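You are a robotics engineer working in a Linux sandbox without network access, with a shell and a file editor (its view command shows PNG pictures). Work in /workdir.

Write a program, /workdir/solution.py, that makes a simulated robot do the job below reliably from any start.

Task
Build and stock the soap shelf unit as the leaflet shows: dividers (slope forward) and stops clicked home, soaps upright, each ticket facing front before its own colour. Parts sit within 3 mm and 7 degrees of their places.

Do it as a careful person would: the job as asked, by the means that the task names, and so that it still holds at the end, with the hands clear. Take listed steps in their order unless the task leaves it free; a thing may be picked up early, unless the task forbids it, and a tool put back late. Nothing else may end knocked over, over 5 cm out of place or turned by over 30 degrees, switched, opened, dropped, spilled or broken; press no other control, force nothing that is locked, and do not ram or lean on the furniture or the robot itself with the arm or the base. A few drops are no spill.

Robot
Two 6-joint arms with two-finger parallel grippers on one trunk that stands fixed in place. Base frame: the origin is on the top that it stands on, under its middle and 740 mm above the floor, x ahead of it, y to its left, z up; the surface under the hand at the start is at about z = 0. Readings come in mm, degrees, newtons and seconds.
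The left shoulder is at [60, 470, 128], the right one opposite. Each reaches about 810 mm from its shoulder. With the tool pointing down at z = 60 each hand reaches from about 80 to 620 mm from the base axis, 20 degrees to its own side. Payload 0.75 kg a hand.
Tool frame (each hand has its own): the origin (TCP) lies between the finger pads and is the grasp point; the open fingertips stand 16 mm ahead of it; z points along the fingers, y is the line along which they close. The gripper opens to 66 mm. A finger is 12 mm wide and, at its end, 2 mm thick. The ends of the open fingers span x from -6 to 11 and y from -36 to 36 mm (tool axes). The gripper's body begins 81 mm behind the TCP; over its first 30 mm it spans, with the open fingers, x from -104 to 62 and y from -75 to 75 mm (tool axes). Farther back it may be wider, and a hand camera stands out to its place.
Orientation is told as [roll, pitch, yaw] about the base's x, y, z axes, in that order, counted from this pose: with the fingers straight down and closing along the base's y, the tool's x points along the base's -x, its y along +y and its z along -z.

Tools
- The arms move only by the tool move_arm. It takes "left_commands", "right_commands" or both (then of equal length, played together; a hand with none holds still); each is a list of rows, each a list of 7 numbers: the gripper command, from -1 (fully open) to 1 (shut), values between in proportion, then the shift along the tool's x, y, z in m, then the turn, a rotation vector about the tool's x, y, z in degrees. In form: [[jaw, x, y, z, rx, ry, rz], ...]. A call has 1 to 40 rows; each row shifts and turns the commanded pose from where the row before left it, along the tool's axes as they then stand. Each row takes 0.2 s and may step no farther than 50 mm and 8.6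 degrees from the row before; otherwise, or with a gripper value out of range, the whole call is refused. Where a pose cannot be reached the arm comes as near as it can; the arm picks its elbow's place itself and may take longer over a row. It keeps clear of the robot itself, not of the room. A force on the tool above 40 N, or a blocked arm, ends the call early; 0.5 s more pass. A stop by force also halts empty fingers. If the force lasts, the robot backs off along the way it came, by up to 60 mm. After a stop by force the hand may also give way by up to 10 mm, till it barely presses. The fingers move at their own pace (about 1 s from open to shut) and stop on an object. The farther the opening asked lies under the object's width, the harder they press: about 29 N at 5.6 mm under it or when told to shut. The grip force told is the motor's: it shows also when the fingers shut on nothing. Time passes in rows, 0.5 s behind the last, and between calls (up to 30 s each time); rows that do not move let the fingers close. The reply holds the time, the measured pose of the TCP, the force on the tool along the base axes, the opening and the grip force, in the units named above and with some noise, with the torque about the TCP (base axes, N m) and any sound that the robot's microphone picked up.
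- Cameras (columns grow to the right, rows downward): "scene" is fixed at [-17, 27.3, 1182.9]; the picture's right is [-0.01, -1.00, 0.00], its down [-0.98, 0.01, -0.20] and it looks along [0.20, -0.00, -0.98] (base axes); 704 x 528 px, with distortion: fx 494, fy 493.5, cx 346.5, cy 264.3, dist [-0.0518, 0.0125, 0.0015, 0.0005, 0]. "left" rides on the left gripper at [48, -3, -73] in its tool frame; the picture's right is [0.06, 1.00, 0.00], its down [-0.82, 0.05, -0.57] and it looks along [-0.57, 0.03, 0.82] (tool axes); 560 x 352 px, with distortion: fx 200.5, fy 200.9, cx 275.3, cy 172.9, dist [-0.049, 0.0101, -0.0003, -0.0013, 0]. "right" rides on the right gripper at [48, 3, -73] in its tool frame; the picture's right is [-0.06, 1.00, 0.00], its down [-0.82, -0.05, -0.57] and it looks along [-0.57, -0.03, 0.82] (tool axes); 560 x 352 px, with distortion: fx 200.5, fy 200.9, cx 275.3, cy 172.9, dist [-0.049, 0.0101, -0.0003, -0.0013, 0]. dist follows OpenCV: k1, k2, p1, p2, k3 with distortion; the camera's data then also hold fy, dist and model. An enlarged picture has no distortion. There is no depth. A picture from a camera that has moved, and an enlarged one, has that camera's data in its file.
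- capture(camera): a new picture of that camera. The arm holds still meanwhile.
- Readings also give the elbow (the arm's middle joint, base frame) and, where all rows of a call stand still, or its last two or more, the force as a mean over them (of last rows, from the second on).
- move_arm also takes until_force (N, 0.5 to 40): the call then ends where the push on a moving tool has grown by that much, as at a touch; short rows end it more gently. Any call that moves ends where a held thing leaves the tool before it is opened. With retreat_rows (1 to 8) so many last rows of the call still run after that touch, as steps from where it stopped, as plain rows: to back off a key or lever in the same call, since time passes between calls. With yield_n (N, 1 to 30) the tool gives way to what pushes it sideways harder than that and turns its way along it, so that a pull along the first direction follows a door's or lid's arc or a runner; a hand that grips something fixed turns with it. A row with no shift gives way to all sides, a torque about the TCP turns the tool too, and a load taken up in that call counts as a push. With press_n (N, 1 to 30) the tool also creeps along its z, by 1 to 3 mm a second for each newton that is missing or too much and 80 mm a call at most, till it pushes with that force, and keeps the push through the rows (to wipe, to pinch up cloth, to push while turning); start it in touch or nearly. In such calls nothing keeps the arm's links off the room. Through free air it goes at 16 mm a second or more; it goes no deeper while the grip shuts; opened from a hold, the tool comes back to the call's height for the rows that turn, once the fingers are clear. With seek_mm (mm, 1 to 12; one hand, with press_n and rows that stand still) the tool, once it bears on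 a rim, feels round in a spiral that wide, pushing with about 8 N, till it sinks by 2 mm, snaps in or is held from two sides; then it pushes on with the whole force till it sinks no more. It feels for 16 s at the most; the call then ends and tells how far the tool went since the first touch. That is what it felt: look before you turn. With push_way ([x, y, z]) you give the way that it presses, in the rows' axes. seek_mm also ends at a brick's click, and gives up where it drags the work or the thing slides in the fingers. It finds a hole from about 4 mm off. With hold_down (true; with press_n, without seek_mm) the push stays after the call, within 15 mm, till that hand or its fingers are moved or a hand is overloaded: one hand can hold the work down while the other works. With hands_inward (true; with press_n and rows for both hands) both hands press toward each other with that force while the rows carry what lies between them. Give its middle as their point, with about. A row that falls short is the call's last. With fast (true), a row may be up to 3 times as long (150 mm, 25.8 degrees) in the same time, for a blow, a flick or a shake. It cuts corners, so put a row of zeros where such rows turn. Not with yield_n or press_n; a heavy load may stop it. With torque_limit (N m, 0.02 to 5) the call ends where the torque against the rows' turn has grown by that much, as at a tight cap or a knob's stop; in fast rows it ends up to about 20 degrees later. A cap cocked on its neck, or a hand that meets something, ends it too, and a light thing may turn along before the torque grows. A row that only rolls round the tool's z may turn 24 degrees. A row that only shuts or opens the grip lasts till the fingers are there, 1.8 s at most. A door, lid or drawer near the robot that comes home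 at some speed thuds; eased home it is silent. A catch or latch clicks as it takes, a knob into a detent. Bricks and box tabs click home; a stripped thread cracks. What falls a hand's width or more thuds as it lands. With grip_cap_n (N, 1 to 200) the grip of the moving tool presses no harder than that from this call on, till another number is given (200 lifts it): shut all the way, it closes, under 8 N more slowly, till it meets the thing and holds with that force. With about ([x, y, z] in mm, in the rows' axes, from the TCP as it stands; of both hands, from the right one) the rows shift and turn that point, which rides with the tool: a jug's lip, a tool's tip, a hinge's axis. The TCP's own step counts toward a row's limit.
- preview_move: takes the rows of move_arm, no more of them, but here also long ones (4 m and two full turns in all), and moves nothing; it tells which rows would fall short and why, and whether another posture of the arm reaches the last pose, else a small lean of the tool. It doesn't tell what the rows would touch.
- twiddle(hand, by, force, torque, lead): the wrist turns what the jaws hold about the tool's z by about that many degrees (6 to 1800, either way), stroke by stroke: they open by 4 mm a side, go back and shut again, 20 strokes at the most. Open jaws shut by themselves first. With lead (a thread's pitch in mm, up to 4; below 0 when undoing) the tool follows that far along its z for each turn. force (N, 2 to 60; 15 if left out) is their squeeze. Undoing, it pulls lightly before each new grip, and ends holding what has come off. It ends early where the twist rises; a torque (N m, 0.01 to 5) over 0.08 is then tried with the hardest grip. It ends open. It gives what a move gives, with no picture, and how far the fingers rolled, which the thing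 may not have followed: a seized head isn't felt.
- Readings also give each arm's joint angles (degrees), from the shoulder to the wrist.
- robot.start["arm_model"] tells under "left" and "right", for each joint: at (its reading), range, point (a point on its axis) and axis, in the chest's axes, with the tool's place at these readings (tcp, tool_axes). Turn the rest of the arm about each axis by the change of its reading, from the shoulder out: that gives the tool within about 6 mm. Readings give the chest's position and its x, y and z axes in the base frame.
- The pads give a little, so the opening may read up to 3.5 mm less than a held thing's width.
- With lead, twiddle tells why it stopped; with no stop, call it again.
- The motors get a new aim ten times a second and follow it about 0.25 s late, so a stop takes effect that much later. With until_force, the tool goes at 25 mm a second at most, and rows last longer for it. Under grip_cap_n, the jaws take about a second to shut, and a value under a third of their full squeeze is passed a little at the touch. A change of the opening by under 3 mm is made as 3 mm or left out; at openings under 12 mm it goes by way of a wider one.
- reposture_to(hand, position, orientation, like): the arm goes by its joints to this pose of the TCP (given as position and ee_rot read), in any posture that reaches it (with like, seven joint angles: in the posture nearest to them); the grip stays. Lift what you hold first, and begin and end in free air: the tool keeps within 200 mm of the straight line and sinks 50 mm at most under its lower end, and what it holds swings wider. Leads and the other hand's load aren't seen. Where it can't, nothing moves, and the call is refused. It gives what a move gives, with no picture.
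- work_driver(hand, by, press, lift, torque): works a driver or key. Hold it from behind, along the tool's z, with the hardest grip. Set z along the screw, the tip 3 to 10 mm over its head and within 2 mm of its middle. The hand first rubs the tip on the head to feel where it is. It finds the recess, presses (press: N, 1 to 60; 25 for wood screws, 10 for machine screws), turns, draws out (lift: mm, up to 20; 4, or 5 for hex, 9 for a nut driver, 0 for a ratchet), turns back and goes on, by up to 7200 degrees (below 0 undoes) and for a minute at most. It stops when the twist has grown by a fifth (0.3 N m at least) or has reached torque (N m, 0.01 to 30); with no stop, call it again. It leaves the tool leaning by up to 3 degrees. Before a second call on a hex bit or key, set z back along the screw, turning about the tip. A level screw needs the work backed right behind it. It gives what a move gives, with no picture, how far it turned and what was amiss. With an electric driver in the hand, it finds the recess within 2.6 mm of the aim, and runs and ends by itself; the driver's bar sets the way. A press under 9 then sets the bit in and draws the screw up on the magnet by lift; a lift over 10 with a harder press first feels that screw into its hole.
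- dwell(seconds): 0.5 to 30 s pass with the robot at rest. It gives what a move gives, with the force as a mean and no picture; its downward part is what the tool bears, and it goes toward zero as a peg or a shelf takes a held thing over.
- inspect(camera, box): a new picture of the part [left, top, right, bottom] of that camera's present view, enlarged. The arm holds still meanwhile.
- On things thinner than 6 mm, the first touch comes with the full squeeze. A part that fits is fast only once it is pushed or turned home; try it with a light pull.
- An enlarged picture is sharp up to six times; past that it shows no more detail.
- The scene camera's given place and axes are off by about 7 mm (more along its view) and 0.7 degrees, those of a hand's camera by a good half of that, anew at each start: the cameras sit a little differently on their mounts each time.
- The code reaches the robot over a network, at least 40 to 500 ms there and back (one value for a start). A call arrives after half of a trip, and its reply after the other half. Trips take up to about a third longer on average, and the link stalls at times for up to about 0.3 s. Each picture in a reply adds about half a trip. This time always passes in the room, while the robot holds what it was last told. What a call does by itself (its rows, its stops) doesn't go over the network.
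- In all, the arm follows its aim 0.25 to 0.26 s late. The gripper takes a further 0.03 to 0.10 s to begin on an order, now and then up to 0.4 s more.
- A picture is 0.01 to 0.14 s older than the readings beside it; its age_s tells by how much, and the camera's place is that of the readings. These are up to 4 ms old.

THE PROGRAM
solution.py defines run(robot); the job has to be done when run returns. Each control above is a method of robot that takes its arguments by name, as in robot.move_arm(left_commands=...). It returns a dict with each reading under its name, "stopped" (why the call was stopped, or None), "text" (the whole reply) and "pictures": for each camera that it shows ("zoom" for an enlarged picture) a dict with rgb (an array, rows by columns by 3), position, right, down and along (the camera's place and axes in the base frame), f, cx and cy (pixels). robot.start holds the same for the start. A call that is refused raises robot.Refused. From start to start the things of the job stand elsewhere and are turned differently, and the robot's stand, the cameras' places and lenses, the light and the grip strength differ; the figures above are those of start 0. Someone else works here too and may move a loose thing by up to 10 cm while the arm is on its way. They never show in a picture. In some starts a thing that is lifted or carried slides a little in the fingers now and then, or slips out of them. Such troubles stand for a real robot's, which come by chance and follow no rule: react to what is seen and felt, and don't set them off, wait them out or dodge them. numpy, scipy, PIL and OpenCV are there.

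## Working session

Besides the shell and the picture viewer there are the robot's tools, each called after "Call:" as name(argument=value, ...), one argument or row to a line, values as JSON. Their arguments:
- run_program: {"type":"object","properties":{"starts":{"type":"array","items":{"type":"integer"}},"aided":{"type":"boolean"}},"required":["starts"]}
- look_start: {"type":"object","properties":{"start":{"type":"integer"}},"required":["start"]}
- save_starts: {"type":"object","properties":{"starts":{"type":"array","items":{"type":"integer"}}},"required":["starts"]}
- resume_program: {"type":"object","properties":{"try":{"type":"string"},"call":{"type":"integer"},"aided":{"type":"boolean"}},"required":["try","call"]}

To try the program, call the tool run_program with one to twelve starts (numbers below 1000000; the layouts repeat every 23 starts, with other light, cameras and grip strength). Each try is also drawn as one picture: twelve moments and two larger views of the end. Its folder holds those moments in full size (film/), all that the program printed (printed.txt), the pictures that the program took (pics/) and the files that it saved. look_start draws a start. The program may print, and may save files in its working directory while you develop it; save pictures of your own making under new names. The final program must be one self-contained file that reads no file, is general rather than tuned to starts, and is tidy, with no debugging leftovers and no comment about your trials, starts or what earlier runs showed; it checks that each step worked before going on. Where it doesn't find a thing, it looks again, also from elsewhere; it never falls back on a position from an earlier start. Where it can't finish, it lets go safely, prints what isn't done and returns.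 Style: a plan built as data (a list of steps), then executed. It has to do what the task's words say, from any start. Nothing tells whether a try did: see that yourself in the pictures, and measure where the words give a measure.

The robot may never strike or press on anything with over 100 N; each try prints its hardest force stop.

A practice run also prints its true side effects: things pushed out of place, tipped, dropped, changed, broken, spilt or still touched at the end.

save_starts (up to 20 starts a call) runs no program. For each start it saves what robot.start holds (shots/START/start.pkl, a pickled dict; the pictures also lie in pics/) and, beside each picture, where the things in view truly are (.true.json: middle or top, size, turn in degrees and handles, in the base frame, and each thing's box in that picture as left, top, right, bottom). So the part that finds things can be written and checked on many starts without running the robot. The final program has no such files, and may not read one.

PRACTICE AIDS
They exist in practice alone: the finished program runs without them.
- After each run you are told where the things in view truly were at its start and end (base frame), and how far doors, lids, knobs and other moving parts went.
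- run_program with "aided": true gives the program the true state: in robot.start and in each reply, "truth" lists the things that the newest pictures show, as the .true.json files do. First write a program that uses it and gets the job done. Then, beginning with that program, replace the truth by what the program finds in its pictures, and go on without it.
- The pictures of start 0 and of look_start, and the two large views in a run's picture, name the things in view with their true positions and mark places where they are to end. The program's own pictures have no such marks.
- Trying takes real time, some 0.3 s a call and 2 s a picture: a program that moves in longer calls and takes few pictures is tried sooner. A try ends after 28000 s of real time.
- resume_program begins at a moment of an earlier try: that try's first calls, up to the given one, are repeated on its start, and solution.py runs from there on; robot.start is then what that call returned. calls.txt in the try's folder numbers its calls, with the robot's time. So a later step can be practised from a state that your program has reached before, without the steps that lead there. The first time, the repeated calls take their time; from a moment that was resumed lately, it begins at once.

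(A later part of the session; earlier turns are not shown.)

```bash
cd /workdir && cat src/a_geometry.py src/b_picture.py src/c_models.py
```

```text
import collections
import contextlib
import functools
import itertools
import math
from dataclasses import dataclass, replace

import cv2
import numpy as np
from scipy.optimize import least_squares
from scipy.spatial import ConvexHull
from scipy.spatial.transform import Rotation


# ---------------------------------------------------------------- geometry (mm, degrees)

def turn(axis, degrees):
    """Rotation matrix about the coordinate axis 0, 1 or 2."""
    c, s = math.cos(math.radians(degrees)), math.sin(math.radians(degrees))
    i, j = (axis + 1) % 3, (axis + 2) % 3
    m = np.eye(3)
    m[i, i], m[i, j], m[j, i], m[j, j] = c, -s, s, c
    return m


def frame(position=(0, 0, 0), rotation=None):
    t = np.eye(4)
    t[:3, 3] = position
    if rotation is not None:
        t[:3, :3] = rotation
    return t


def flat(x, y, yaw=0.0, z=0.0):
    return frame((x, y, z), turn(2, yaw))


def inverse(t):
    return frame(-t[:3, :3].T @ t[:3, 3], t[:3, :3].T)


def apply(t, points):
    return np.asarray(points, float) @ t[:3, :3].T + t[:3, 3]


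def twist(six):
    """Frame from a shift and a rotation vector."""
    return frame(six[:3], cv2.Rodrigues(np.radians(np.asarray(six[3:], float)))[0])


def untwist(t):
    return np.r_[t[:3, 3], Rotation.from_matrix(t[:3, :3]).as_rotvec(degrees=True)]


def shifted(t, offset):
    return frame(t[:3, 3] + offset, t[:3, :3])


def yaw_of(t):
    return math.degrees(math.atan2(t[1, 0], t[0, 0]))


def levelled(t):
    return flat(t[0, 3], t[1, 3], yaw_of(t))


def distance(a, b):
    return float(np.linalg.norm(a[:3, 3] - b[:3, 3]))


def wrap(degrees, period=360.0):
    return (degrees + period / 2) % period - period / 2


def unit(v):
    return v / np.maximum(np.linalg.norm(v, axis=-1, keepdims=True), 1e-9)


def between(a, b, share):
    step = untwist(inverse(a) @ b)
    return a @ twist(step * share)


DOWN = np.diag([-1.0, 1.0, -1.0])


# ---------------------------------------------------------------- arm kinematics

UPPER_ARM = np.array([60.0, 0.0, 300.0])
FOREARM = 300.0
HAND = 200.0
JOINT_AXES = (2, 1, 1, 2, 1, 2)
JOINT_LOW = np.array([-172.0, -100.0, 4.0, -172.0, -102.0, -172.0])
JOINT_HIGH = np.array([172.0, 68.0, 174.0, 172.0, 123.0, 172.0])


def chain(shoulder, q):
    """Tool frame, joint points and joint axes for the joint angles q."""
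    links = (None, UPPER_ARM, (0, 0, FOREARM), None, (0, 0, HAND), None)
    rotation, point = np.eye(3), np.array(shoulder, float)
    points, axes = [], []
    for axis, angle, link in zip(JOINT_AXES, q, links):
        points.append(point)
        axes.append(rotation[:, axis])
        rotation = rotation @ turn(axis, angle)
        if link is not None:
            point = point + rotation @ link
    return frame(point, rotation), np.array(points), np.array(axes)


def joints_for(shoulder, tool):
    """Joint angles (elbow up, wrist unflipped) of a tool frame; out of reach, the elbow is straight."""
    wrist = tool[:3, 3] - HAND * tool[:3, 2] - shoulder
    upper, span = np.linalg.norm(UPPER_ARM), np.linalg.norm(wrist)
    bend = (span ** 2 - upper ** 2 - FOREARM ** 2) / (2 * upper * FOREARM)
    bend = math.acos(np.clip(bend, -1, 1))
    crook = math.atan2(UPPER_ARM[0], UPPER_ARM[2])
    lean = math.atan2(math.hypot(wrist[0], wrist[1]), wrist[2])
    lean -= math.atan2(FOREARM * math.sin(bend), upper + FOREARM * math.cos(bend))
    q = np.degrees([math.atan2(wrist[1], wrist[0]), lean - crook, bend + crook])
    m = (turn(2, q[0]) @ turn(1, q[1] + q[2])).T @ tool[:3, :3]
    hand = (math.atan2(m[1, 2], m[0, 2]), math.acos(np.clip(m[2, 2], -1, 1)), math.atan2(m[2, 1], -m[2, 0]))
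    return np.r_[q, np.degrees(hand)]
# ---------------------------------------------------------------- pictures

class Picture:
    """A picture with its lens and its camera's frame as read."""

    def __init__(self, data):
        self.rgb = np.ascontiguousarray(data["rgb"], dtype=np.uint8)
        axes = np.array([data["right"], data["down"], data["along"]], float).T
        self.pose = frame(data["position"], Rotation.from_matrix(axes).as_matrix())
        self.focal = np.array([data["f"], data.get("fy", data["f"])], float)
        self.centre = np.array([data["cx"], data["cy"]], float)
        self.lens = np.array(data.get("dist", np.zeros(5)), float)
        self.size = np.array(self.rgb.shape[1::-1])
        self.tones = tones_of(self.rgb)

    def project(self, points):
        """Pixels of points given in the camera's frame."""
        depth = np.maximum(points[..., 2], 1e-3)
        x, y = np.clip(points[..., 0] / depth, -3, 3), np.clip(points[..., 1] / depth, -3, 3)
        k1, k2, p1, p2, k3 = self.lens
        r = x * x + y * y
        swell = 1 + r * (k1 + r * (k2 + r * k3))
        bent = (x * swell + 2 * p1 * x * y + p2 * (r + 2 * x * x), y * swell + 2 * p2 * x * y + p1 * (r + 2 * y * y))
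        return np.stack(bent, -1) * self.focal + self.centre

    def rays(self, pixels):
        """Directions, in the camera's frame, of pixels."""
        pixels = np.asarray(pixels, float)
        rays = np.concatenate([(pixels - self.centre) / self.focal, np.ones(pixels.shape[:-1] + (1,))], -1)
        for _ in range(8 if self.lens.any() else 0):
            rays[..., :2] += (pixels - self.project(rays)) / self.focal
        return rays

    def holds(self, pixels, margin=2.0):
        return np.all((pixels >= margin) & (pixels <= self.size - 1 - margin), -1)

    def sample(self, pixels, image=None):
        """Values of an image (the tones by default) at pixels of any array shape."""
        image = self.tones if image is None else image
        spots = np.asarray(pixels, np.float32).reshape(-1, 2)
        padded = np.zeros((-(-len(spots) // 512) * 512 or 512, 2), np.float32)
        padded[:len(spots)] = spots
        found = cv2.remap(image, padded.reshape(-1, 512, 2), None, cv2.INTER_LINEAR, borderMode=cv2.BORDER_REPLICATE)
        return found.reshape((-1,) + image.shape[2:])[:len(spots)].reshape(np.shape(pixels)[:-1] + image.shape[2:])


def tones_of(rgb):
    """Brightness and two colour channels: warm and green."""
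    r, g, b = np.moveaxis(rgb.astype(np.float32) + 4, -1, 0)
    return np.dstack([(r + g + b) / 3, r - b, g - (r + b) / 2])


@dataclass
class Grid:
    """A level grid of cells in some frame: rows run along x, columns along y."""
    low: tuple
    high: tuple
    step: float

    def points(self, z):
        x, y = (np.arange(a, b + 1e-6, self.step) for a, b in zip(self.low, self.high))
        x, y = np.meshgrid(x, y, indexing="ij")
        return np.dstack([x, y, np.full_like(x, z)])

    def place(self, row, column):
        return self.low[0] + row * self.step, self.low[1] + column * self.step


def from_above(picture, camera, grid, z, image=None):
    """The picture laid on a level plane, and the cells that it covers."""
    points = apply(inverse(camera), grid.points(z))
    pixels = picture.project(points)
    return picture.sample(pixels, image), picture.holds(pixels) & (points[..., 2] > 10)


def best_match(image, grid, pattern, yaws, reach, within=np.inf):
    """Score and level frame at which a pattern (a function of x, y) agrees best with a laid-out image."""
    half = int(reach / grid.step)
    offsets = np.arange(-half, half + 1) * grid.step
    x, y = np.meshgrid(offsets, offsets, indexing="ij")
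    padded = cv2.copyMakeBorder(image.astype(np.float32), half, half, half, half, cv2.BORDER_CONSTANT, value=0)
    outside = np.linalg.norm(grid.points(0.0), axis=-1) > within
    best = (-np.inf, None)
    for yaw in yaws:
        c, s = math.cos(math.radians(yaw)), math.sin(math.radians(yaw))
        scores = cv2.matchTemplate(padded, pattern(c * x + s * y, c * y - s * x).astype(np.float32), cv2.TM_CCORR)
        scores[outside] = -np.inf
        row, column = np.unravel_index(np.argmax(scores), scores.shape)
        if scores[row, column] > best[0]:
            best = (float(scores[row, column]), flat(*grid.place(row, column), yaw))
    return best
# ---------------------------------------------------------------- shapes of the things

# Rough tones (log brightness against the table, warm, green) of each material's top and side.
TONES = {
    "table": ((0.0, -0.1, 0.0), (0.0, -0.1, 0.0)),
    "base": ((0.0, -0.15, 0.0), (-0.9, 0.1, 0.2)),
    "slot": ((-1.5, -0.1, 0.0), (-1.5, -0.1, 0.0)),
    "wood": ((0.15, 0.65, 0.0), (-0.5, 0.7, 0.0)),
    "white": ((0.75, 0.0, 0.0), (0.0, 0.15, 0.0)),
    "grey": ((0.5, -0.1, 0.0), (-0.25, 0.1, 0.0)),
    "dark": ((-0.35, -0.1, 0.0), (-1.0, 0.1, 0.0)),
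    "green": ((0.2, 0.1, 0.55), (-0.6, 0.15, 0.8)),
    "pink": ((0.5, 0.35, -0.4), (-0.25, 0.45, -0.55)),
    "orange": ((0.4, 1.05, 0.0), (-0.35, 1.4, -0.05)),
    "black": ((-1.3, 0.0, 0.0), (-1.3, 0.0, 0.0)),
    "unsure": ((-2.0, 0.0, 0.0), (-2.0, 0.0, 0.0)),
}
TONE_TABLE = np.array([math.exp(light) * np.array([1, warm, green])
                       for pair in TONES.values() for light, warm, green in pair], np.float32)
TONE_INDEX = {name: 2 * i for i, name in enumerate(TONES)}
COLOURS = ("green", "pink", "orange")
CHAMFER = 1.2


class Solid:
    """A convex body with its faces, and points along its edges."""

    def __init__(self, corners, material, slots=(), spacing=1.5, edges=True):
        self.corners = np.array(corners, float)
        self.slots = np.array(slots, float).reshape(-1, 4)
        self.planes = np.unique(np.round(ConvexHull(self.corners).equations, 6) + 0.0, axis=0)
        self.tones = TONE_INDEX[material] + (self.planes[:, 2] < 0.5)
        on = np.abs(self.corners @ self.planes[:, :3].T + self.planes[:, 3]) < 1e-2
        count = len(self.corners) if edges else 0
        lines = [(self.corners[i], self.corners[j]) for i in range(count) for j in range(i) if (on[i] & on[j]).sum() > 1]
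        self.directions = np.unique(np.round([unit(b - a) for a, b in lines], 3).reshape(-1, 3), axis=0)
        top = self.corners[:, 2].max()
        for x, y, half_x, half_y in self.slots:
            for wider in (0, CHAMFER):
                rim = [np.array([x + i * (half_x + wider), y + j * (half_y + wider), top - CHAMFER + wider])
                       for i, j in ((1, 1), (1, -1), (-1, -1), (-1, 1))]
                lines += [(rim[i], rim[i - 1]) for i in range(4)]
        points, ways, numbers = [np.zeros((0, 3))], [np.zeros((0, 3))], [np.zeros(0, int)]
        for number, (a, b) in enumerate(lines):
            count = max(2, int(np.linalg.norm(b - a) / spacing))
            points.append(a + (b - a) * ((np.arange(count) + 0.5) / count)[:, None])
            ways.append(np.tile(unit(b - a), (count, 1)))
            numbers.append(np.full(count, number))
        self.points, self.ways, self.lines = (np.concatenate(part) for part in (points, ways, numbers))

    def depth(self, points):
        """Distance of points from the body, at the least; below zero inside."""
        return (points @ self.planes[:, :3].T + self.planes[:, 3]).max(-1)

    def hit(self, origin, rays):
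        """Ray lengths to the surface (inf on a miss) and the tones found there."""
        slope = rays @ self.planes[:, :3].T
        slope[np.abs(slope) < 1e-9] = 1e-9
        length = -(self.planes[:, :3] @ origin + self.planes[:, 3]) / slope
        entry = np.where(slope < 0, length, -np.inf)
        face, near = entry.argmax(1), entry.max(1)
        near = np.where((near < np.where(slope > 0, length, np.inf).min(1)) & (near > 0), near, np.inf)
        tones = self.tones[face]
        if len(self.slots):
            deeper = near + CHAMFER / np.maximum(-rays[:, 2], 1e-3)
            entered = self.in_slot(origin + rays * np.minimum(near, 1e6)[:, None], CHAMFER)
            sunk = entered & self.in_slot(origin + rays * np.minimum(deeper, 1e6)[:, None], 0)
            near, tones = np.where(entered, deeper, near), np.where(sunk, TONE_INDEX["slot"], tones)
        return near, tones

    def in_slot(self, points, wider):
        return np.all(np.abs(points[:, None, :2] - self.slots[:, :2]) < self.slots[:, 2:] + wider, -1).any(1)


def block(xs, ys, zs, material, **options):
    return Solid([(x, y, z) for x in xs for y in ys for z in zs], material, **options)


@dataclass(frozen=True, eq=False)
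class Shape:
    """A part's body. Its frame lies in the middle of its foot: x across its faces, z up."""
    kind: str
    solids: tuple
    thickness: float
    length: float
    height: float


def plate_shape(kind, material, thickness, length, height, *extras):
    body = block((-thickness / 2, thickness / 2), (-length / 2, length / 2), (0, height), material)
    return Shape(kind, (body,) + extras, thickness, length, height)


DIVIDER_OUTLINE = ((-50, 0), (50, 0), (50, 30), (14, 58), (-46, 58), (-50, 54))
DIVIDER = Shape("divider", (Solid([(x, y, z) for x in (-2, 2) for y, z in DIVIDER_OUTLINE], "white"),), 4, 100, 58)
FRONT_STOP = plate_shape("front stop", "grey", 4, 48, 34)
RIB = Solid([(x, y, z) for y in (-1.5, 1.5) for x, z in ((2, 10), (16, 10), (2, 40))], "dark")
BACK_STOP = plate_shape("back stop", "dark", 4, 36, 60, RIB)
TICKETS = {colour: plate_shape("ticket", colour, 3, 48, 34) for colour in COLOURS}
SOAP_BANDS = tuple(block(xs, (-26.6, 26.6), (0.3, 16), "white") for xs in ((-13.35, -13.1), (13.1, 13.35)))
SOAPS = {colour: Shape("soap", (block((-13.3, 13.3), (-26.7, 26.7), (0.2, 83.7), colour),) + SOAP_BANDS, 27, 54, 84)
         for colour in COLOURS}

TABLE = block((-3000, 3000), (-3000, 3000), (-50, 0), "table", edges=False)

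# The base's frame lies on the table under its middle, x toward its back, y to the left.
DECK = 18.0
SLOT_FLOOR = 9.0
LANES = (64.0, 0.0, -64.0)
DIVIDER_YS = (96.0, 32.0, -32.0, -96.0)
DIVIDER_X, BACK_STOP_X, FRONT_STOP_X, TICKET_X = 9.1, 33.2, -28.0, -57.1
RIM = 0.3
BASE_SLOTS = [(DIVIDER_X, y, 50 + RIM, 2 + RIM) for y in DIVIDER_YS] + [
    (x, y, shape.thickness / 2 + RIM, shape.length / 2 + RIM) for y in LANES
    for x, shape in ((BACK_STOP_X, BACK_STOP), (FRONT_STOP_X, FRONT_STOP), (TICKET_X, TICKETS["green"]))]
BASE = block((-72, 72), (-112, 112), (0, DECK), "base", slots=BASE_SLOTS)

# The rack's frame lies on the table under its middle ticket, x toward the dividers.
RACK_TOP, RACK_FLOOR = 14.0, 6.0
RACK = block((-17, 255), (-98, 98), (0, RACK_TOP), "wood", spacing=2.5)
RACK_DIVIDER_XS = (130.0, 166.0, 202.0, 238.0)
RACK_FRONT_STOP_X, RACK_BACK_STOP_X = 40.0, 80.0


def wedge(material, *sections, **options):
    """Convex body through rectangles (z, xs, ys)."""
    return Solid([(x, y, z) for z, xs, ys in sections for x in xs for y in ys], material, **options)


# The hand in the tool's frame: one finger with the grip shut, and the body behind the fingers.
TIP = 16.0
FINGER_END, FINGER_WAIST = (TIP, (-1.1, 9.1), (0, 1.4)), (-24, (-14.8, 17.2), (3.9, 19.5))
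FINGER_ROOT = wedge("unsure", (-22, (-15, 18), (3.7, 20)), (-50, (-27, 28), (6.5, 37)), (-81, (-27, 28), (9, 42)), spacing=4)
FINGER_SEEN = (wedge("black", FINGER_END, FINGER_WAIST, spacing=1.0), FINGER_ROOT)
FINGER = (wedge("unsure", (TIP, (-6, 10), (-0.4, 2.2)), (-24, (-16, 18), (3.3, 20.3)), spacing=3), FINGER_ROOT)
HAND_BODY = (block((-45, 62), (-75, 75), (-220, -81), "unsure", spacing=50),
             block((-104, -45), (-30, 30), (-150, -81), "unsure", spacing=50),
             block((34, 62), (-16, 16), (-81, -66), "unsure", spacing=50))
PINCH = np.array([3.0, 0.0, 12.0])


def fingers(opening, solids=FINGER):
    """Both fingers as (solid, frame in the tool)."""
    sides = frame((0, opening / 2, 0)), frame((0, -opening / 2, 0), np.diag([1.0, -1.0, 1.0]))
    return [(solid, side) for side in sides for solid in solids]


def hand(opening):
    return fingers(opening) + [(solid, np.eye(4)) for solid in HAND_BODY]


def placed(shape, pose):
    return [(solid, pose) for solid in shape.solids]


def moved(t, bodies):
    return [(solid, t @ pose) for solid, pose in bodies]


def gap(body, other):
    """The widest gap between two convex bodies along any axis that could part them."""
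    (a, b), t = (body[0], other[0]), inverse(other[1]) @ body[1]
    crossed = np.cross((a.directions @ t[:3, :3].T)[:, None], b.directions).reshape(-1, 3)
    axes = np.vstack([a.planes[:, :3] @ t[:3, :3].T, b.planes[:, :3], unit(crossed[np.abs(crossed).max(1) > 0.05])])
    first, second = apply(t, a.corners) @ axes.T, b.corners @ axes.T
    return np.maximum(first.min(0) - second.max(0), second.min(0) - first.max(0)).max()


class Obstacles:
    """Bodies to keep clear of."""

    def __init__(self, bodies):
        self.bodies = bodies
        corners = [apply(pose, solid.corners) for solid, pose in bodies]
        self.low, self.high = np.array([c.min(0) for c in corners]), np.array([c.max(0) for c in corners])

    def clearance(self, bodies, enough):
        """The least gap to some moving bodies, or `enough` where it is wider."""
        for solid, pose in bodies:
            corners = apply(pose, solid.corners)
            apart = np.maximum(self.low - corners.max(0), corners.min(0) - self.high).max(1)
            for index in np.flatnonzero(apart < enough):
                enough = min(enough, gap((solid, pose), self.bodies[index]))
        return enough


def cast(rays, bodies):
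    """Lengths and tones of what the camera's rays meet first among bodies in the camera's frame."""
    nearest, tones = np.full(len(rays), np.inf), np.zeros(len(rays), int)
    for solid, pose in bodies:
        length, tone = solid.hit(-pose[:3, 3] @ pose[:3, :3], rays @ pose[:3, :3])
        closer = length < nearest
        nearest[closer], tones[closer] = length[closer], tone[closer]
    return nearest, tones
```

```bash
cd /workdir && cat src/d_fitting.py src/e_survey.py src/f_finding.py
```

```text
# ---------------------------------------------------------------- fitting shapes to a picture

@dataclass
class Edges:
    """Points on a model's edges that a picture should show; a contrast of zero means either way."""
    points: np.ndarray
    ways: np.ndarray
    lines: np.ndarray
    contrast: np.ndarray


@dataclass
class Fit:
    """A model's frame in the camera, what the picture tells of it, and how much of it was seen."""
    pose: np.ndarray
    information: np.ndarray
    seen: int
    share: float


def normals_of(picture, pose, points, ways):
    pixels = picture.project(apply(pose, points))
    along = unit(picture.project(apply(pose, points + 0.2 * ways)) - pixels)
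    return pixels, np.stack([-along[:, 1], along[:, 0]], 1)


def visible_edges(picture, pose, model, scenery, screens):
    """The model's edge points in view. Scenery (model's frame) and screens (camera's) only hide."""
    points = np.concatenate([apply(t, solid.points) for solid, t in model])
    ways = np.concatenate([solid.ways @ t[:3, :3].T for solid, t in model])
    lines = np.concatenate([solid.lines + 200 * i for i, (solid, _) in enumerate(model)])
    seen = apply(pose, points)
    pixels, normals = normals_of(picture, pose, points, ways)
    keep = (seen[:, 2] > 20) & picture.holds(pixels, 4) & (np.abs(np.sum(unit(seen) * (ways @ pose[:3, :3].T), 1)) < 0.97)
    points, ways, lines, seen, pixels, normals = (a[keep] for a in (points, ways, lines, seen, pixels, normals))
    bodies = moved(pose, model + scenery) + screens
    distance = np.linalg.norm(seen, axis=1)
    keep = cast(unit(seen), bodies)[0] > distance - 0.3
    points, ways, lines, seen, pixels, normals = (a[keep] for a in (points, ways, lines, seen, pixels, normals))
    side = normals * (0.25 * picture.focal[0] / seen[:, 2])[:, None]
    ahead, behind = (cast(unit(picture.rays(pixels + s)), bodies)[1] for s in (side, -side))
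    contrast = (TONE_TABLE[ahead] - TONE_TABLE[behind]) / (TONE_TABLE[ahead, :1] + TONE_TABLE[behind, :1]) * (2, 3, 3)
    contrast = unit(contrast) * (np.linalg.norm(contrast, axis=1) > 0.3)[:, None]
    keep = (ahead != behind) & (np.maximum(ahead, behind) < TONE_INDEX["unsure"])
    return Edges(points[keep], ways[keep], lines[keep], contrast[keep])


def edge_responses(picture, pose, edges, reach):
    """For each point, how well the picture shows its edge at offsets along its normal."""
    pixels, normals = normals_of(picture, pose, edges.points, edges.ways)
    offsets = np.arange(-math.ceil(reach) - 1.5, math.ceil(reach) + 1.6, 0.5)
    spots = pixels[:, None] + normals[:, None] * offsets[:, None]
    along = np.stack([normals[:, 1], -normals[:, 0]], 1)[:, None]
    profile = sum(picture.sample(spots + k * along) for k in (-1, 0, 1)) / 3
    profile = (profile[:, :-2] + profile[:, 1:-1] + profile[:, 2:]) / 3
    ahead, behind = profile[:, 4:], profile[:, :-4]
    rise = (ahead - behind) / (ahead[..., :1] + behind[..., :1] + 6) * 2
    rise = np.where(edges.contrast.any(1)[:, None], np.einsum("noc,nc->no", rise, edges.contrast),
                    np.linalg.norm(rise, axis=2))
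    return pixels, normals, offsets[3:-3], rise * picture.holds(spots[:, 3:-3], 1.5)


def edge_peaks(offsets, rise, reach):
    """Offset and strength of the best edge on each normal; near ones count for more."""
    peak = (rise[:, 1:-1] >= rise[:, :-2]) & (rise[:, 1:-1] > rise[:, 2:])
    worth = np.sqrt(np.clip(rise[:, 1:-1], 0, 0.6)) * peak * np.exp(-0.5 * (offsets[1:-1] / reach) ** 2)
    best, row = worth.argmax(1), np.arange(len(rise))
    before, at, after = rise[row, best], rise[row, best + 1], rise[row, best + 2]
    fine = 0.25 * (before - after) / np.minimum(before - 2 * at + after, -1e-6)
    return offsets[best + 1] + np.clip(fine, -0.25, 0.25), np.where(worth[row, best] > 0, at, 0.0)


def edge_slopes(picture, pose, points, normals):
    """Pixels that each point moves along its normal per mm and degree of the model."""
    seen = apply(pose, points)
    pixels = picture.project(seen)
    slope = np.stack([np.sum((picture.project(seen + 0.01 * pose[:3, i]) - pixels) * normals, 1) for i in range(3)], 1) * 100
    return np.hstack([slope, np.radians(np.cross(points, slope))])


def line_shares(edges):
    """The points of one edge err together, so a long edge counts for less than its length."""
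    return 1 / (1 + np.bincount(edges.lines)[edges.lines] / 4)


def search_edges(picture, pose, edges, doubt):
    """The frame, among those that the doubt allows along its three loosest ways, in which most edges are shown."""
    if len(edges.points) < 6:
        return pose
    shares, root = line_shares(edges), np.linalg.cholesky(doubt)
    slopes = edge_slopes(picture, pose, edges.points, normals_of(picture, pose, edges.points, edges.ways)[1])
    ways = root @ np.linalg.svd(slopes @ root * np.sqrt(shares)[:, None], full_matrices=False)[2][:3].T
    moves = slopes @ ways
    widest = 2.5 * np.abs(moves).max(0)
    counts = np.clip(widest / 1.2, 1, 13).astype(int)
    trials = np.stack(np.meshgrid(*(np.linspace(-2.5, 2.5, 2 * count + 1) for count in counts)), -1).reshape(-1, 3)
    _, _, offsets, rise = edge_responses(picture, pose, edges, min(widest.sum(), 90))
    worth = np.sqrt(np.clip(rise - 0.03, 0, 0.5)).astype(np.float32)
    worth = cv2.dilate(worth, np.ones((1, 2 * int((widest / counts).max() / 1.5) + 1))) * (shares / shares.sum())[:, None]
    scores = -0.004 * np.sum(trials ** 2, 1)
    for row, move in zip(worth, moves):
        scores += row.take(np.rint(2 * (trials @ move - offsets[0])).astype(int), mode="clip")
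    return pose @ twist(ways @ trials[np.argmax(scores)])


def fit_edges(picture, guess, doubt, model, scenery=(), screens=(), reaches=(4, 3, 2, 1.5), start=None):
    """Fit a model's frame in the camera to the picture; doubt is the covariance of the guess."""
    pose, prior = start, np.linalg.inv(doubt)
    if start is None:
        pose = search_edges(picture, guess, visible_edges(picture, guess, model, list(scenery), list(screens)), doubt)
    information, good = np.zeros((6, 6)), np.zeros(0, bool)
    for round_, reach in enumerate(reaches):
        if round_ % 2 == 0:
            edges = visible_edges(picture, pose, model, list(scenery), list(screens))
        if len(edges.points) < 6:
            return Fit(guess, np.zeros((6, 6)), 0, 0.0)
        pixels, normals, offsets, rise = edge_responses(picture, pose, edges, reach)
        found, strength = edge_peaks(offsets, rise, reach)
        slopes = edge_slopes(picture, pose, edges.points, normals)
        blur = 0.25 + 0.1 * picture.focal[0] / apply(pose, edges.points)[:, 2]
        trust = np.clip((strength - 0.04) / 0.2, 0, 1) / blur ** 2 * line_shares(edges)
        off, step = untwist(inverse(guess) @ pose), np.zeros(6)
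        for scale in (reach, reach, reach / 1.5, reach / 2, reach / 2):
            miss = found - slopes @ step
            weight = trust / (1 + (miss / (scale * np.maximum(blur / 0.5, 1))) ** 2) ** 2
            information = slopes.T @ (slopes * weight[:, None])
            step = np.linalg.solve(information + prior, slopes.T @ (weight * found) - prior @ off)
        pose = pose @ twist(step)
        good = (np.abs(found - slopes @ step) < 2.5 * blur) & (strength > 0.08)
    return Fit(pose, information, int(good.sum()), float(good.mean()))


def reaches_for(picture, guess, doubt):
    """How many pixels to search on each side of an edge, round by round."""
    reach = np.clip(3 * math.sqrt(np.trace(doubt[:3, :3])) * picture.focal[0] / np.linalg.norm(guess[:3, 3]), 4, 20)
    return (reach, reach, reach / 1.5, reach / 2, 3, 2, 1.5, 1.5) if reach > 5 else (4, 3, 2, 1.5)


def spread(shift, angle):
    """Covariance of a frame from the spreads of its three shifts and three turns."""
    return np.diag(np.r_[np.broadcast_to(shift, 3), np.broadcast_to(angle, 3)].astype(float) ** 2)


def adjoint(t):
    """Matrix that carries a small motion (mm, degrees) of frame t into the frame that t is given in."""
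    r = t[:3, :3]
    return np.block([[r, np.radians(np.cross(t[:3, 3], r.T).T)], [np.zeros((3, 3)), r]])


def carried(doubt, t):
    a = adjoint(t)
    return a @ doubt @ a.T
# ---------------------------------------------------------------- calibration of arms and cameras

SIDES = ("left", "right")


def tool_reading(reply, side):
    rotation = Rotation.from_euler("xyz", reply[side + "_ee_rot"], degrees=True).as_matrix()
    return frame(reply[side + "_position"], rotation @ DOWN)


def gravity_torques(shoulder, q):
    """Rough load on each joint from the arm's own weight, in N m."""
    tool, points, axes = chain(shoulder, q)
    masses = ((1, (points[1] + points[2]) / 2, 0.8), (2, 0.6 * points[2] + 0.4 * points[3], 0.8),
              (5, points[4] + 70 * tool[:3, 2], 1.0))
    torques = np.zeros(6)
    for last, centre, kilograms in masses:
        lever = (centre - points) / 1000
        torques[:last + 1] += (9.81 * kilograms * (axes[:, 1] * lever[:, 0] - axes[:, 0] * lever[:, 1]))[:last + 1]
    return torques


class Survey:
    """Joint offsets, camera mounts and fixture frames, estimated together from all fits so far."""

    ARM_SPREAD = [1.5, 1.5, 1.5, 4, 3, 3] + [1e-3, 0.1, 0.15, 0.3, 0.3, 1e-3] + [3, 3, 4, 0.4, 0.4, 0.4]
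    UNMODELLED = spread(0.3, 0.1)
    FIRST = {"left": 0, "right": 18, "scene": 36, "base": 42, "rack": 45}

    def __init__(self, start):
        chest = np.array(start["chest position"], float)
        self.shoulders = {side: chest + start["arm_model"][side]["point"][1] for side in SIDES}
        self.mounts = {side: inverse(tool_reading(start, side)) @ Picture(start["pictures"][side]).pose for side in SIDES}
        self.doubt = np.diag(np.square(2 * self.ARM_SPREAD + [6, 6, 9, 0.6, 0.6, 0.6] + 6 * [1]))
        self.values = np.zeros(len(self.doubt))
        self.fixtures = set()
        self.fold()

    def fold(self):
        """Let the estimate as it stands replace the sightings behind it."""
        self.anchor, self.firmness, self.sightings = self.values.copy(), np.linalg.inv(self.doubt), []

    def loosen(self, name, shift, angle):
        """Allow for a fixture having moved."""
        own = self.FIRST[name] + np.arange(3)
        self.doubt[own, own] += np.square([shift, shift, angle])
        self.fold()

    def set_fixture(self, name, pose):
        self.fixtures.add(name)
        self.values[self.FIRST[name]:][:3] = pose[0, 3], pose[1, 3], yaw_of(pose)
        self.loosen(name, 25.0, 4.0)

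    def fixture(self, name):
        return flat(*self.values[self.FIRST[name]:][:3])

    def true_joints(self, side, q):
        own = self.values[self.FIRST[side]:]
        return q + own[:6] + own[6:12] * gravity_torques(self.shoulders[side], q)

    def tool(self, side, q):
        """Where the tool truly is when the joints read q."""
        return chain(self.shoulders[side], self.true_joints(side, q))[0]

    def joints(self, side, tool):
        """The joint readings at which the tool truly is at this frame."""
        true = joints_for(self.shoulders[side], tool)
        return 2 * true - self.true_joints(side, true)

    def mount(self, side):
        first = self.FIRST[side]
        return self.mounts[side] @ twist(self.values[first + 12:first + 18])

    def stance(self, camera, picture):
        """What the readings say of a picture's camera: its frame, or its arm's joints and their loads."""
        if camera == "scene":
            return picture.pose
        q = joints_for(self.shoulders[camera], picture.pose @ inverse(self.mounts[camera]))
        return q, gravity_torques(self.shoulders[camera], q)

    def viewpoint(self, camera, stance):
        """A camera's true frame, and how each estimated value moves it."""
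        first, slopes = self.FIRST[camera], np.zeros((6, len(self.values)))
        if camera == "scene":
            pose = stance @ twist(self.values[first:first + 6])
            slopes[:, first:first + 6] = adjoint(pose)
            return pose, slopes
        q, load = stance
        own = self.values[first:]
        tool, points, axes = chain(self.shoulders[camera], q + own[:6] + own[6:12] * load)
        pose = tool @ self.mount(camera)
        screws = np.vstack([np.radians(np.cross(points, axes)).T, axes.T])
        slopes[:, first:first + 18] = np.hstack([screws, screws * load, adjoint(pose)])
        return pose, slopes

    def camera(self, camera, picture):
        return self.viewpoint(camera, self.stance(camera, picture))[0]

    def expected(self, camera, stance, name):
        """The frame of a fixture (or of the fingers) in the camera, and its slopes."""
        if name == "fingers":
            first, slopes = self.FIRST[camera], np.zeros((6, len(self.values)))
            slopes[:, first + 12:first + 18] = -adjoint(self.mount(camera))
            return inverse(self.mount(camera)), slopes
        pose, slopes = self.viewpoint(camera, stance)
        standing, first = self.fixture(name), self.FIRST[name]
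        slopes = -adjoint(inverse(standing)) @ slopes
        slopes[:2, first:first + 2], slopes[5, first + 2] = standing[:2, :2].T, 1
        return inverse(pose) @ standing, slopes

    def predict(self, camera, picture, name):
        """The frame in the camera at which to look for a fixture (or the fingers), and its doubt."""
        pose, slopes = self.expected(camera, self.stance(camera, picture), name)
        return pose, slopes @ self.doubt @ slopes.T + self.UNMODELLED

    def add(self, camera, picture, name, fit):
        if len(self.sightings) >= 20:
            self.fold()
        floor = spread(0.15, 0.2) if name == "fingers" else self.UNMODELLED
        weight = np.linalg.solve(np.eye(6) + fit.information @ floor / 2, fit.information / 2)
        self.sightings.append((camera, self.stance(camera, picture), name, inverse(fit.pose), weight))
        self.solve(robust=False)
        self.solve(robust=True)

    def solve(self, robust):
        matrix, pull = self.firmness.copy(), self.firmness @ (self.anchor - self.values)
        for camera, stance, name, seen, weight in self.sightings:
            pose, slopes = self.expected(camera, stance, name)
            miss = untwist(seen @ pose)
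            if robust:
                weight = weight / (1 + miss @ weight @ miss / 30)
            matrix += slopes.T @ weight @ slopes
            pull -= slopes.T @ weight @ miss
        self.doubt = np.linalg.inv(matrix)
        self.values = self.values + self.doubt @ pull
# ---------------------------------------------------------------- finding things roughly

BENCH = Grid((-40, -640), (640, 560), 2.0)


def ramp(values, zero, one):
    return np.clip((values - zero) / (one - zero), 0, 1).astype(np.float32)


def likeness(picture):
    """For each colour, how surely each pixel has it (0 to 1), with the camera's cast taken out."""
    warm, green = (picture.tones[..., i] / (picture.tones[..., 0] + 5) for i in (1, 2))
    grey = (np.abs(warm) < 0.35) & (np.abs(green) < 0.12)
    if grey.mean() > 0.1:
        warm, green = warm - np.median(warm[grey]), green - np.median(green[grey])
    level = 1 - ramp(np.abs(green), 0.1, 0.2)
    return {"green": ramp(green - 0.3 * np.abs(warm), 0.05, 0.2), "pink": ramp(-green - 0.12 * np.abs(warm), 0.04, 0.14),
            "orange": ramp(warm, 0.3, 0.6) * level, "wood": ramp(warm, 0.15, 0.35) * level}


def contrast_pattern(inside, around):
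    return inside / inside.sum() - around / around.sum()


def slot_pattern(x, y):
    slots = np.any([(abs(x - a) < w + 0.5) & (abs(y - b) < n + 0.5) for a, b, w, n in BASE.slots], 0)
    return contrast_pattern(slots, (abs(x) < 70) & (abs(y) < 110) & ~slots)


def board_pattern(x, y):
    (x0, y0), (x1, y1) = RACK.corners.min(0)[:2], RACK.corners.max(0)[:2]
    outside = np.maximum(np.maximum(x0 - x, x - x1), np.maximum(y0 - y, y - y1))
    return contrast_pattern((outside < 0) & (outside > -25), (outside > 0) & (outside < 20))


def find_base(picture, camera, grid, yaws, within=np.inf, screens=()):
    """Score and frame of the base's pattern of dark slots."""
    light, covered = from_above(picture, camera, grid, DECK, picture.tones[..., 0])
    rays = unit(apply(inverse(camera), grid.points(DECK))).reshape(-1, 3)
    covered &= np.isinf(cast(rays, screens)[0]).reshape(covered.shape)
    light = np.log(np.where(covered, light, np.median(light))).astype(np.float32)
    dark = np.clip(cv2.morphologyEx(light, cv2.MORPH_BLACKHAT, np.ones((7, 7))), 0, 0.6)
    return best_match(dark * covered, grid, slot_pattern, yaws, 135, within)


def find_rack(picture, camera, passed=()):
    """Score and frame of a wooden board of the rack's size, away from the frames already passed over."""
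    grid = Grid(BENCH.low, BENCH.high, 4.0)
    wood, covered = from_above(picture, camera, grid, RACK_TOP, likeness(picture)["wood"])
    for pose in passed:
        covered &= RACK.depth(apply(inverse(pose), grid.points(RACK_TOP / 2))) > 10
    return best_match(wood * covered, grid, board_pattern, np.arange(-30, 31, 2), 300)


def outline(picture, pose, solid):
    """Corner pixels of a convex body's outline; pose is its frame in the camera."""
    return cv2.convexHull(picture.project(apply(pose, solid.corners)).astype(np.float32))[:, 0]


def filled(polygon, size):
    mask = np.zeros(size[::-1], np.uint8)
    return cv2.fillConvexPoly(mask, np.round(polygon * 16).astype(np.int32), 1, shift=4).astype(np.float32)


def point_at(picture, camera, pixel, z):
    """The point at height z that a pixel shows."""
    ray = camera[:3, :3] @ picture.rays(pixel)
    return camera[:3, 3] + ray * (z - camera[2, 3]) / min(ray[2], -1e-3)


def match_outline(picture, camera, image, pixel, solid, rests):
    """Gain, fill and frame of the rest, near a pixel, in which a body's outline covers most of an image."""
    best = (-np.inf, 0.0, None)
    for rest in rests:
        centre = apply(rest, solid.corners).mean(0)
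        pose = shifted(rest, point_at(picture, camera, pixel, centre[2]) - centre)
        polygon = outline(picture, inverse(camera) @ pose, solid)
        corner, size = np.floor(polygon.min(0)), np.ceil(np.ptp(polygon, axis=0)).astype(int) + 2
        if size.max() > picture.size.max():
            continue
        pattern, room = filled(polygon - corner, size), int(size.max() * 0.5)
        window = cv2.warpAffine(2 * image - 1, np.c_[np.eye(2), room - corner], tuple(size + 2 * room), borderValue=-0.3)
        _, gain, _, spot = cv2.minMaxLoc(cv2.matchTemplate(window, pattern, cv2.TM_CCORR))
        if gain > best[0]:
            place = point_at(picture, camera, pixel + np.subtract(spot, room), centre[2])
            best = (gain, (gain / pattern.sum() + 1) / 2, shifted(rest, place - centre))
    return best


def find_coloured(picture, camera, image, solid, rests, most=8):
    """Frames at which a body's outline is filled with a colour and stands free of it."""
    image, untried, found = image.copy(), image.copy(), []
    for _ in range(most):
        _, strength, _, pixel = cv2.minMaxLoc(cv2.blur(untried, (9, 9)))
        if strength < 0.55:
            break
        _, fill, pose = match_outline(picture, camera, image, np.array(pixel, float), solid, rests)
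        if pose is not None:
            middle = picture.project(apply(inverse(camera) @ pose, solid.corners.mean(0)))
            _, fill, pose = match_outline(picture, camera, image, middle, solid, rests)
        cv2.circle(untried, pixel, 8, 0, -1)
        if pose is None:
            continue
        polygon = outline(picture, inverse(camera) @ pose, solid)
        inside, near, far = (filled(polygon.mean(0) + (polygon - polygon.mean(0)) * k, picture.size) for k in (1, 1.2, 1.6))
        untried *= 1 - near
        if fill > 0.62 and np.sum(image * (far - near)) < 0.4 * np.sum(far - near):
            found.append((fill, pose))
            image *= 1 - inside
    return found
```

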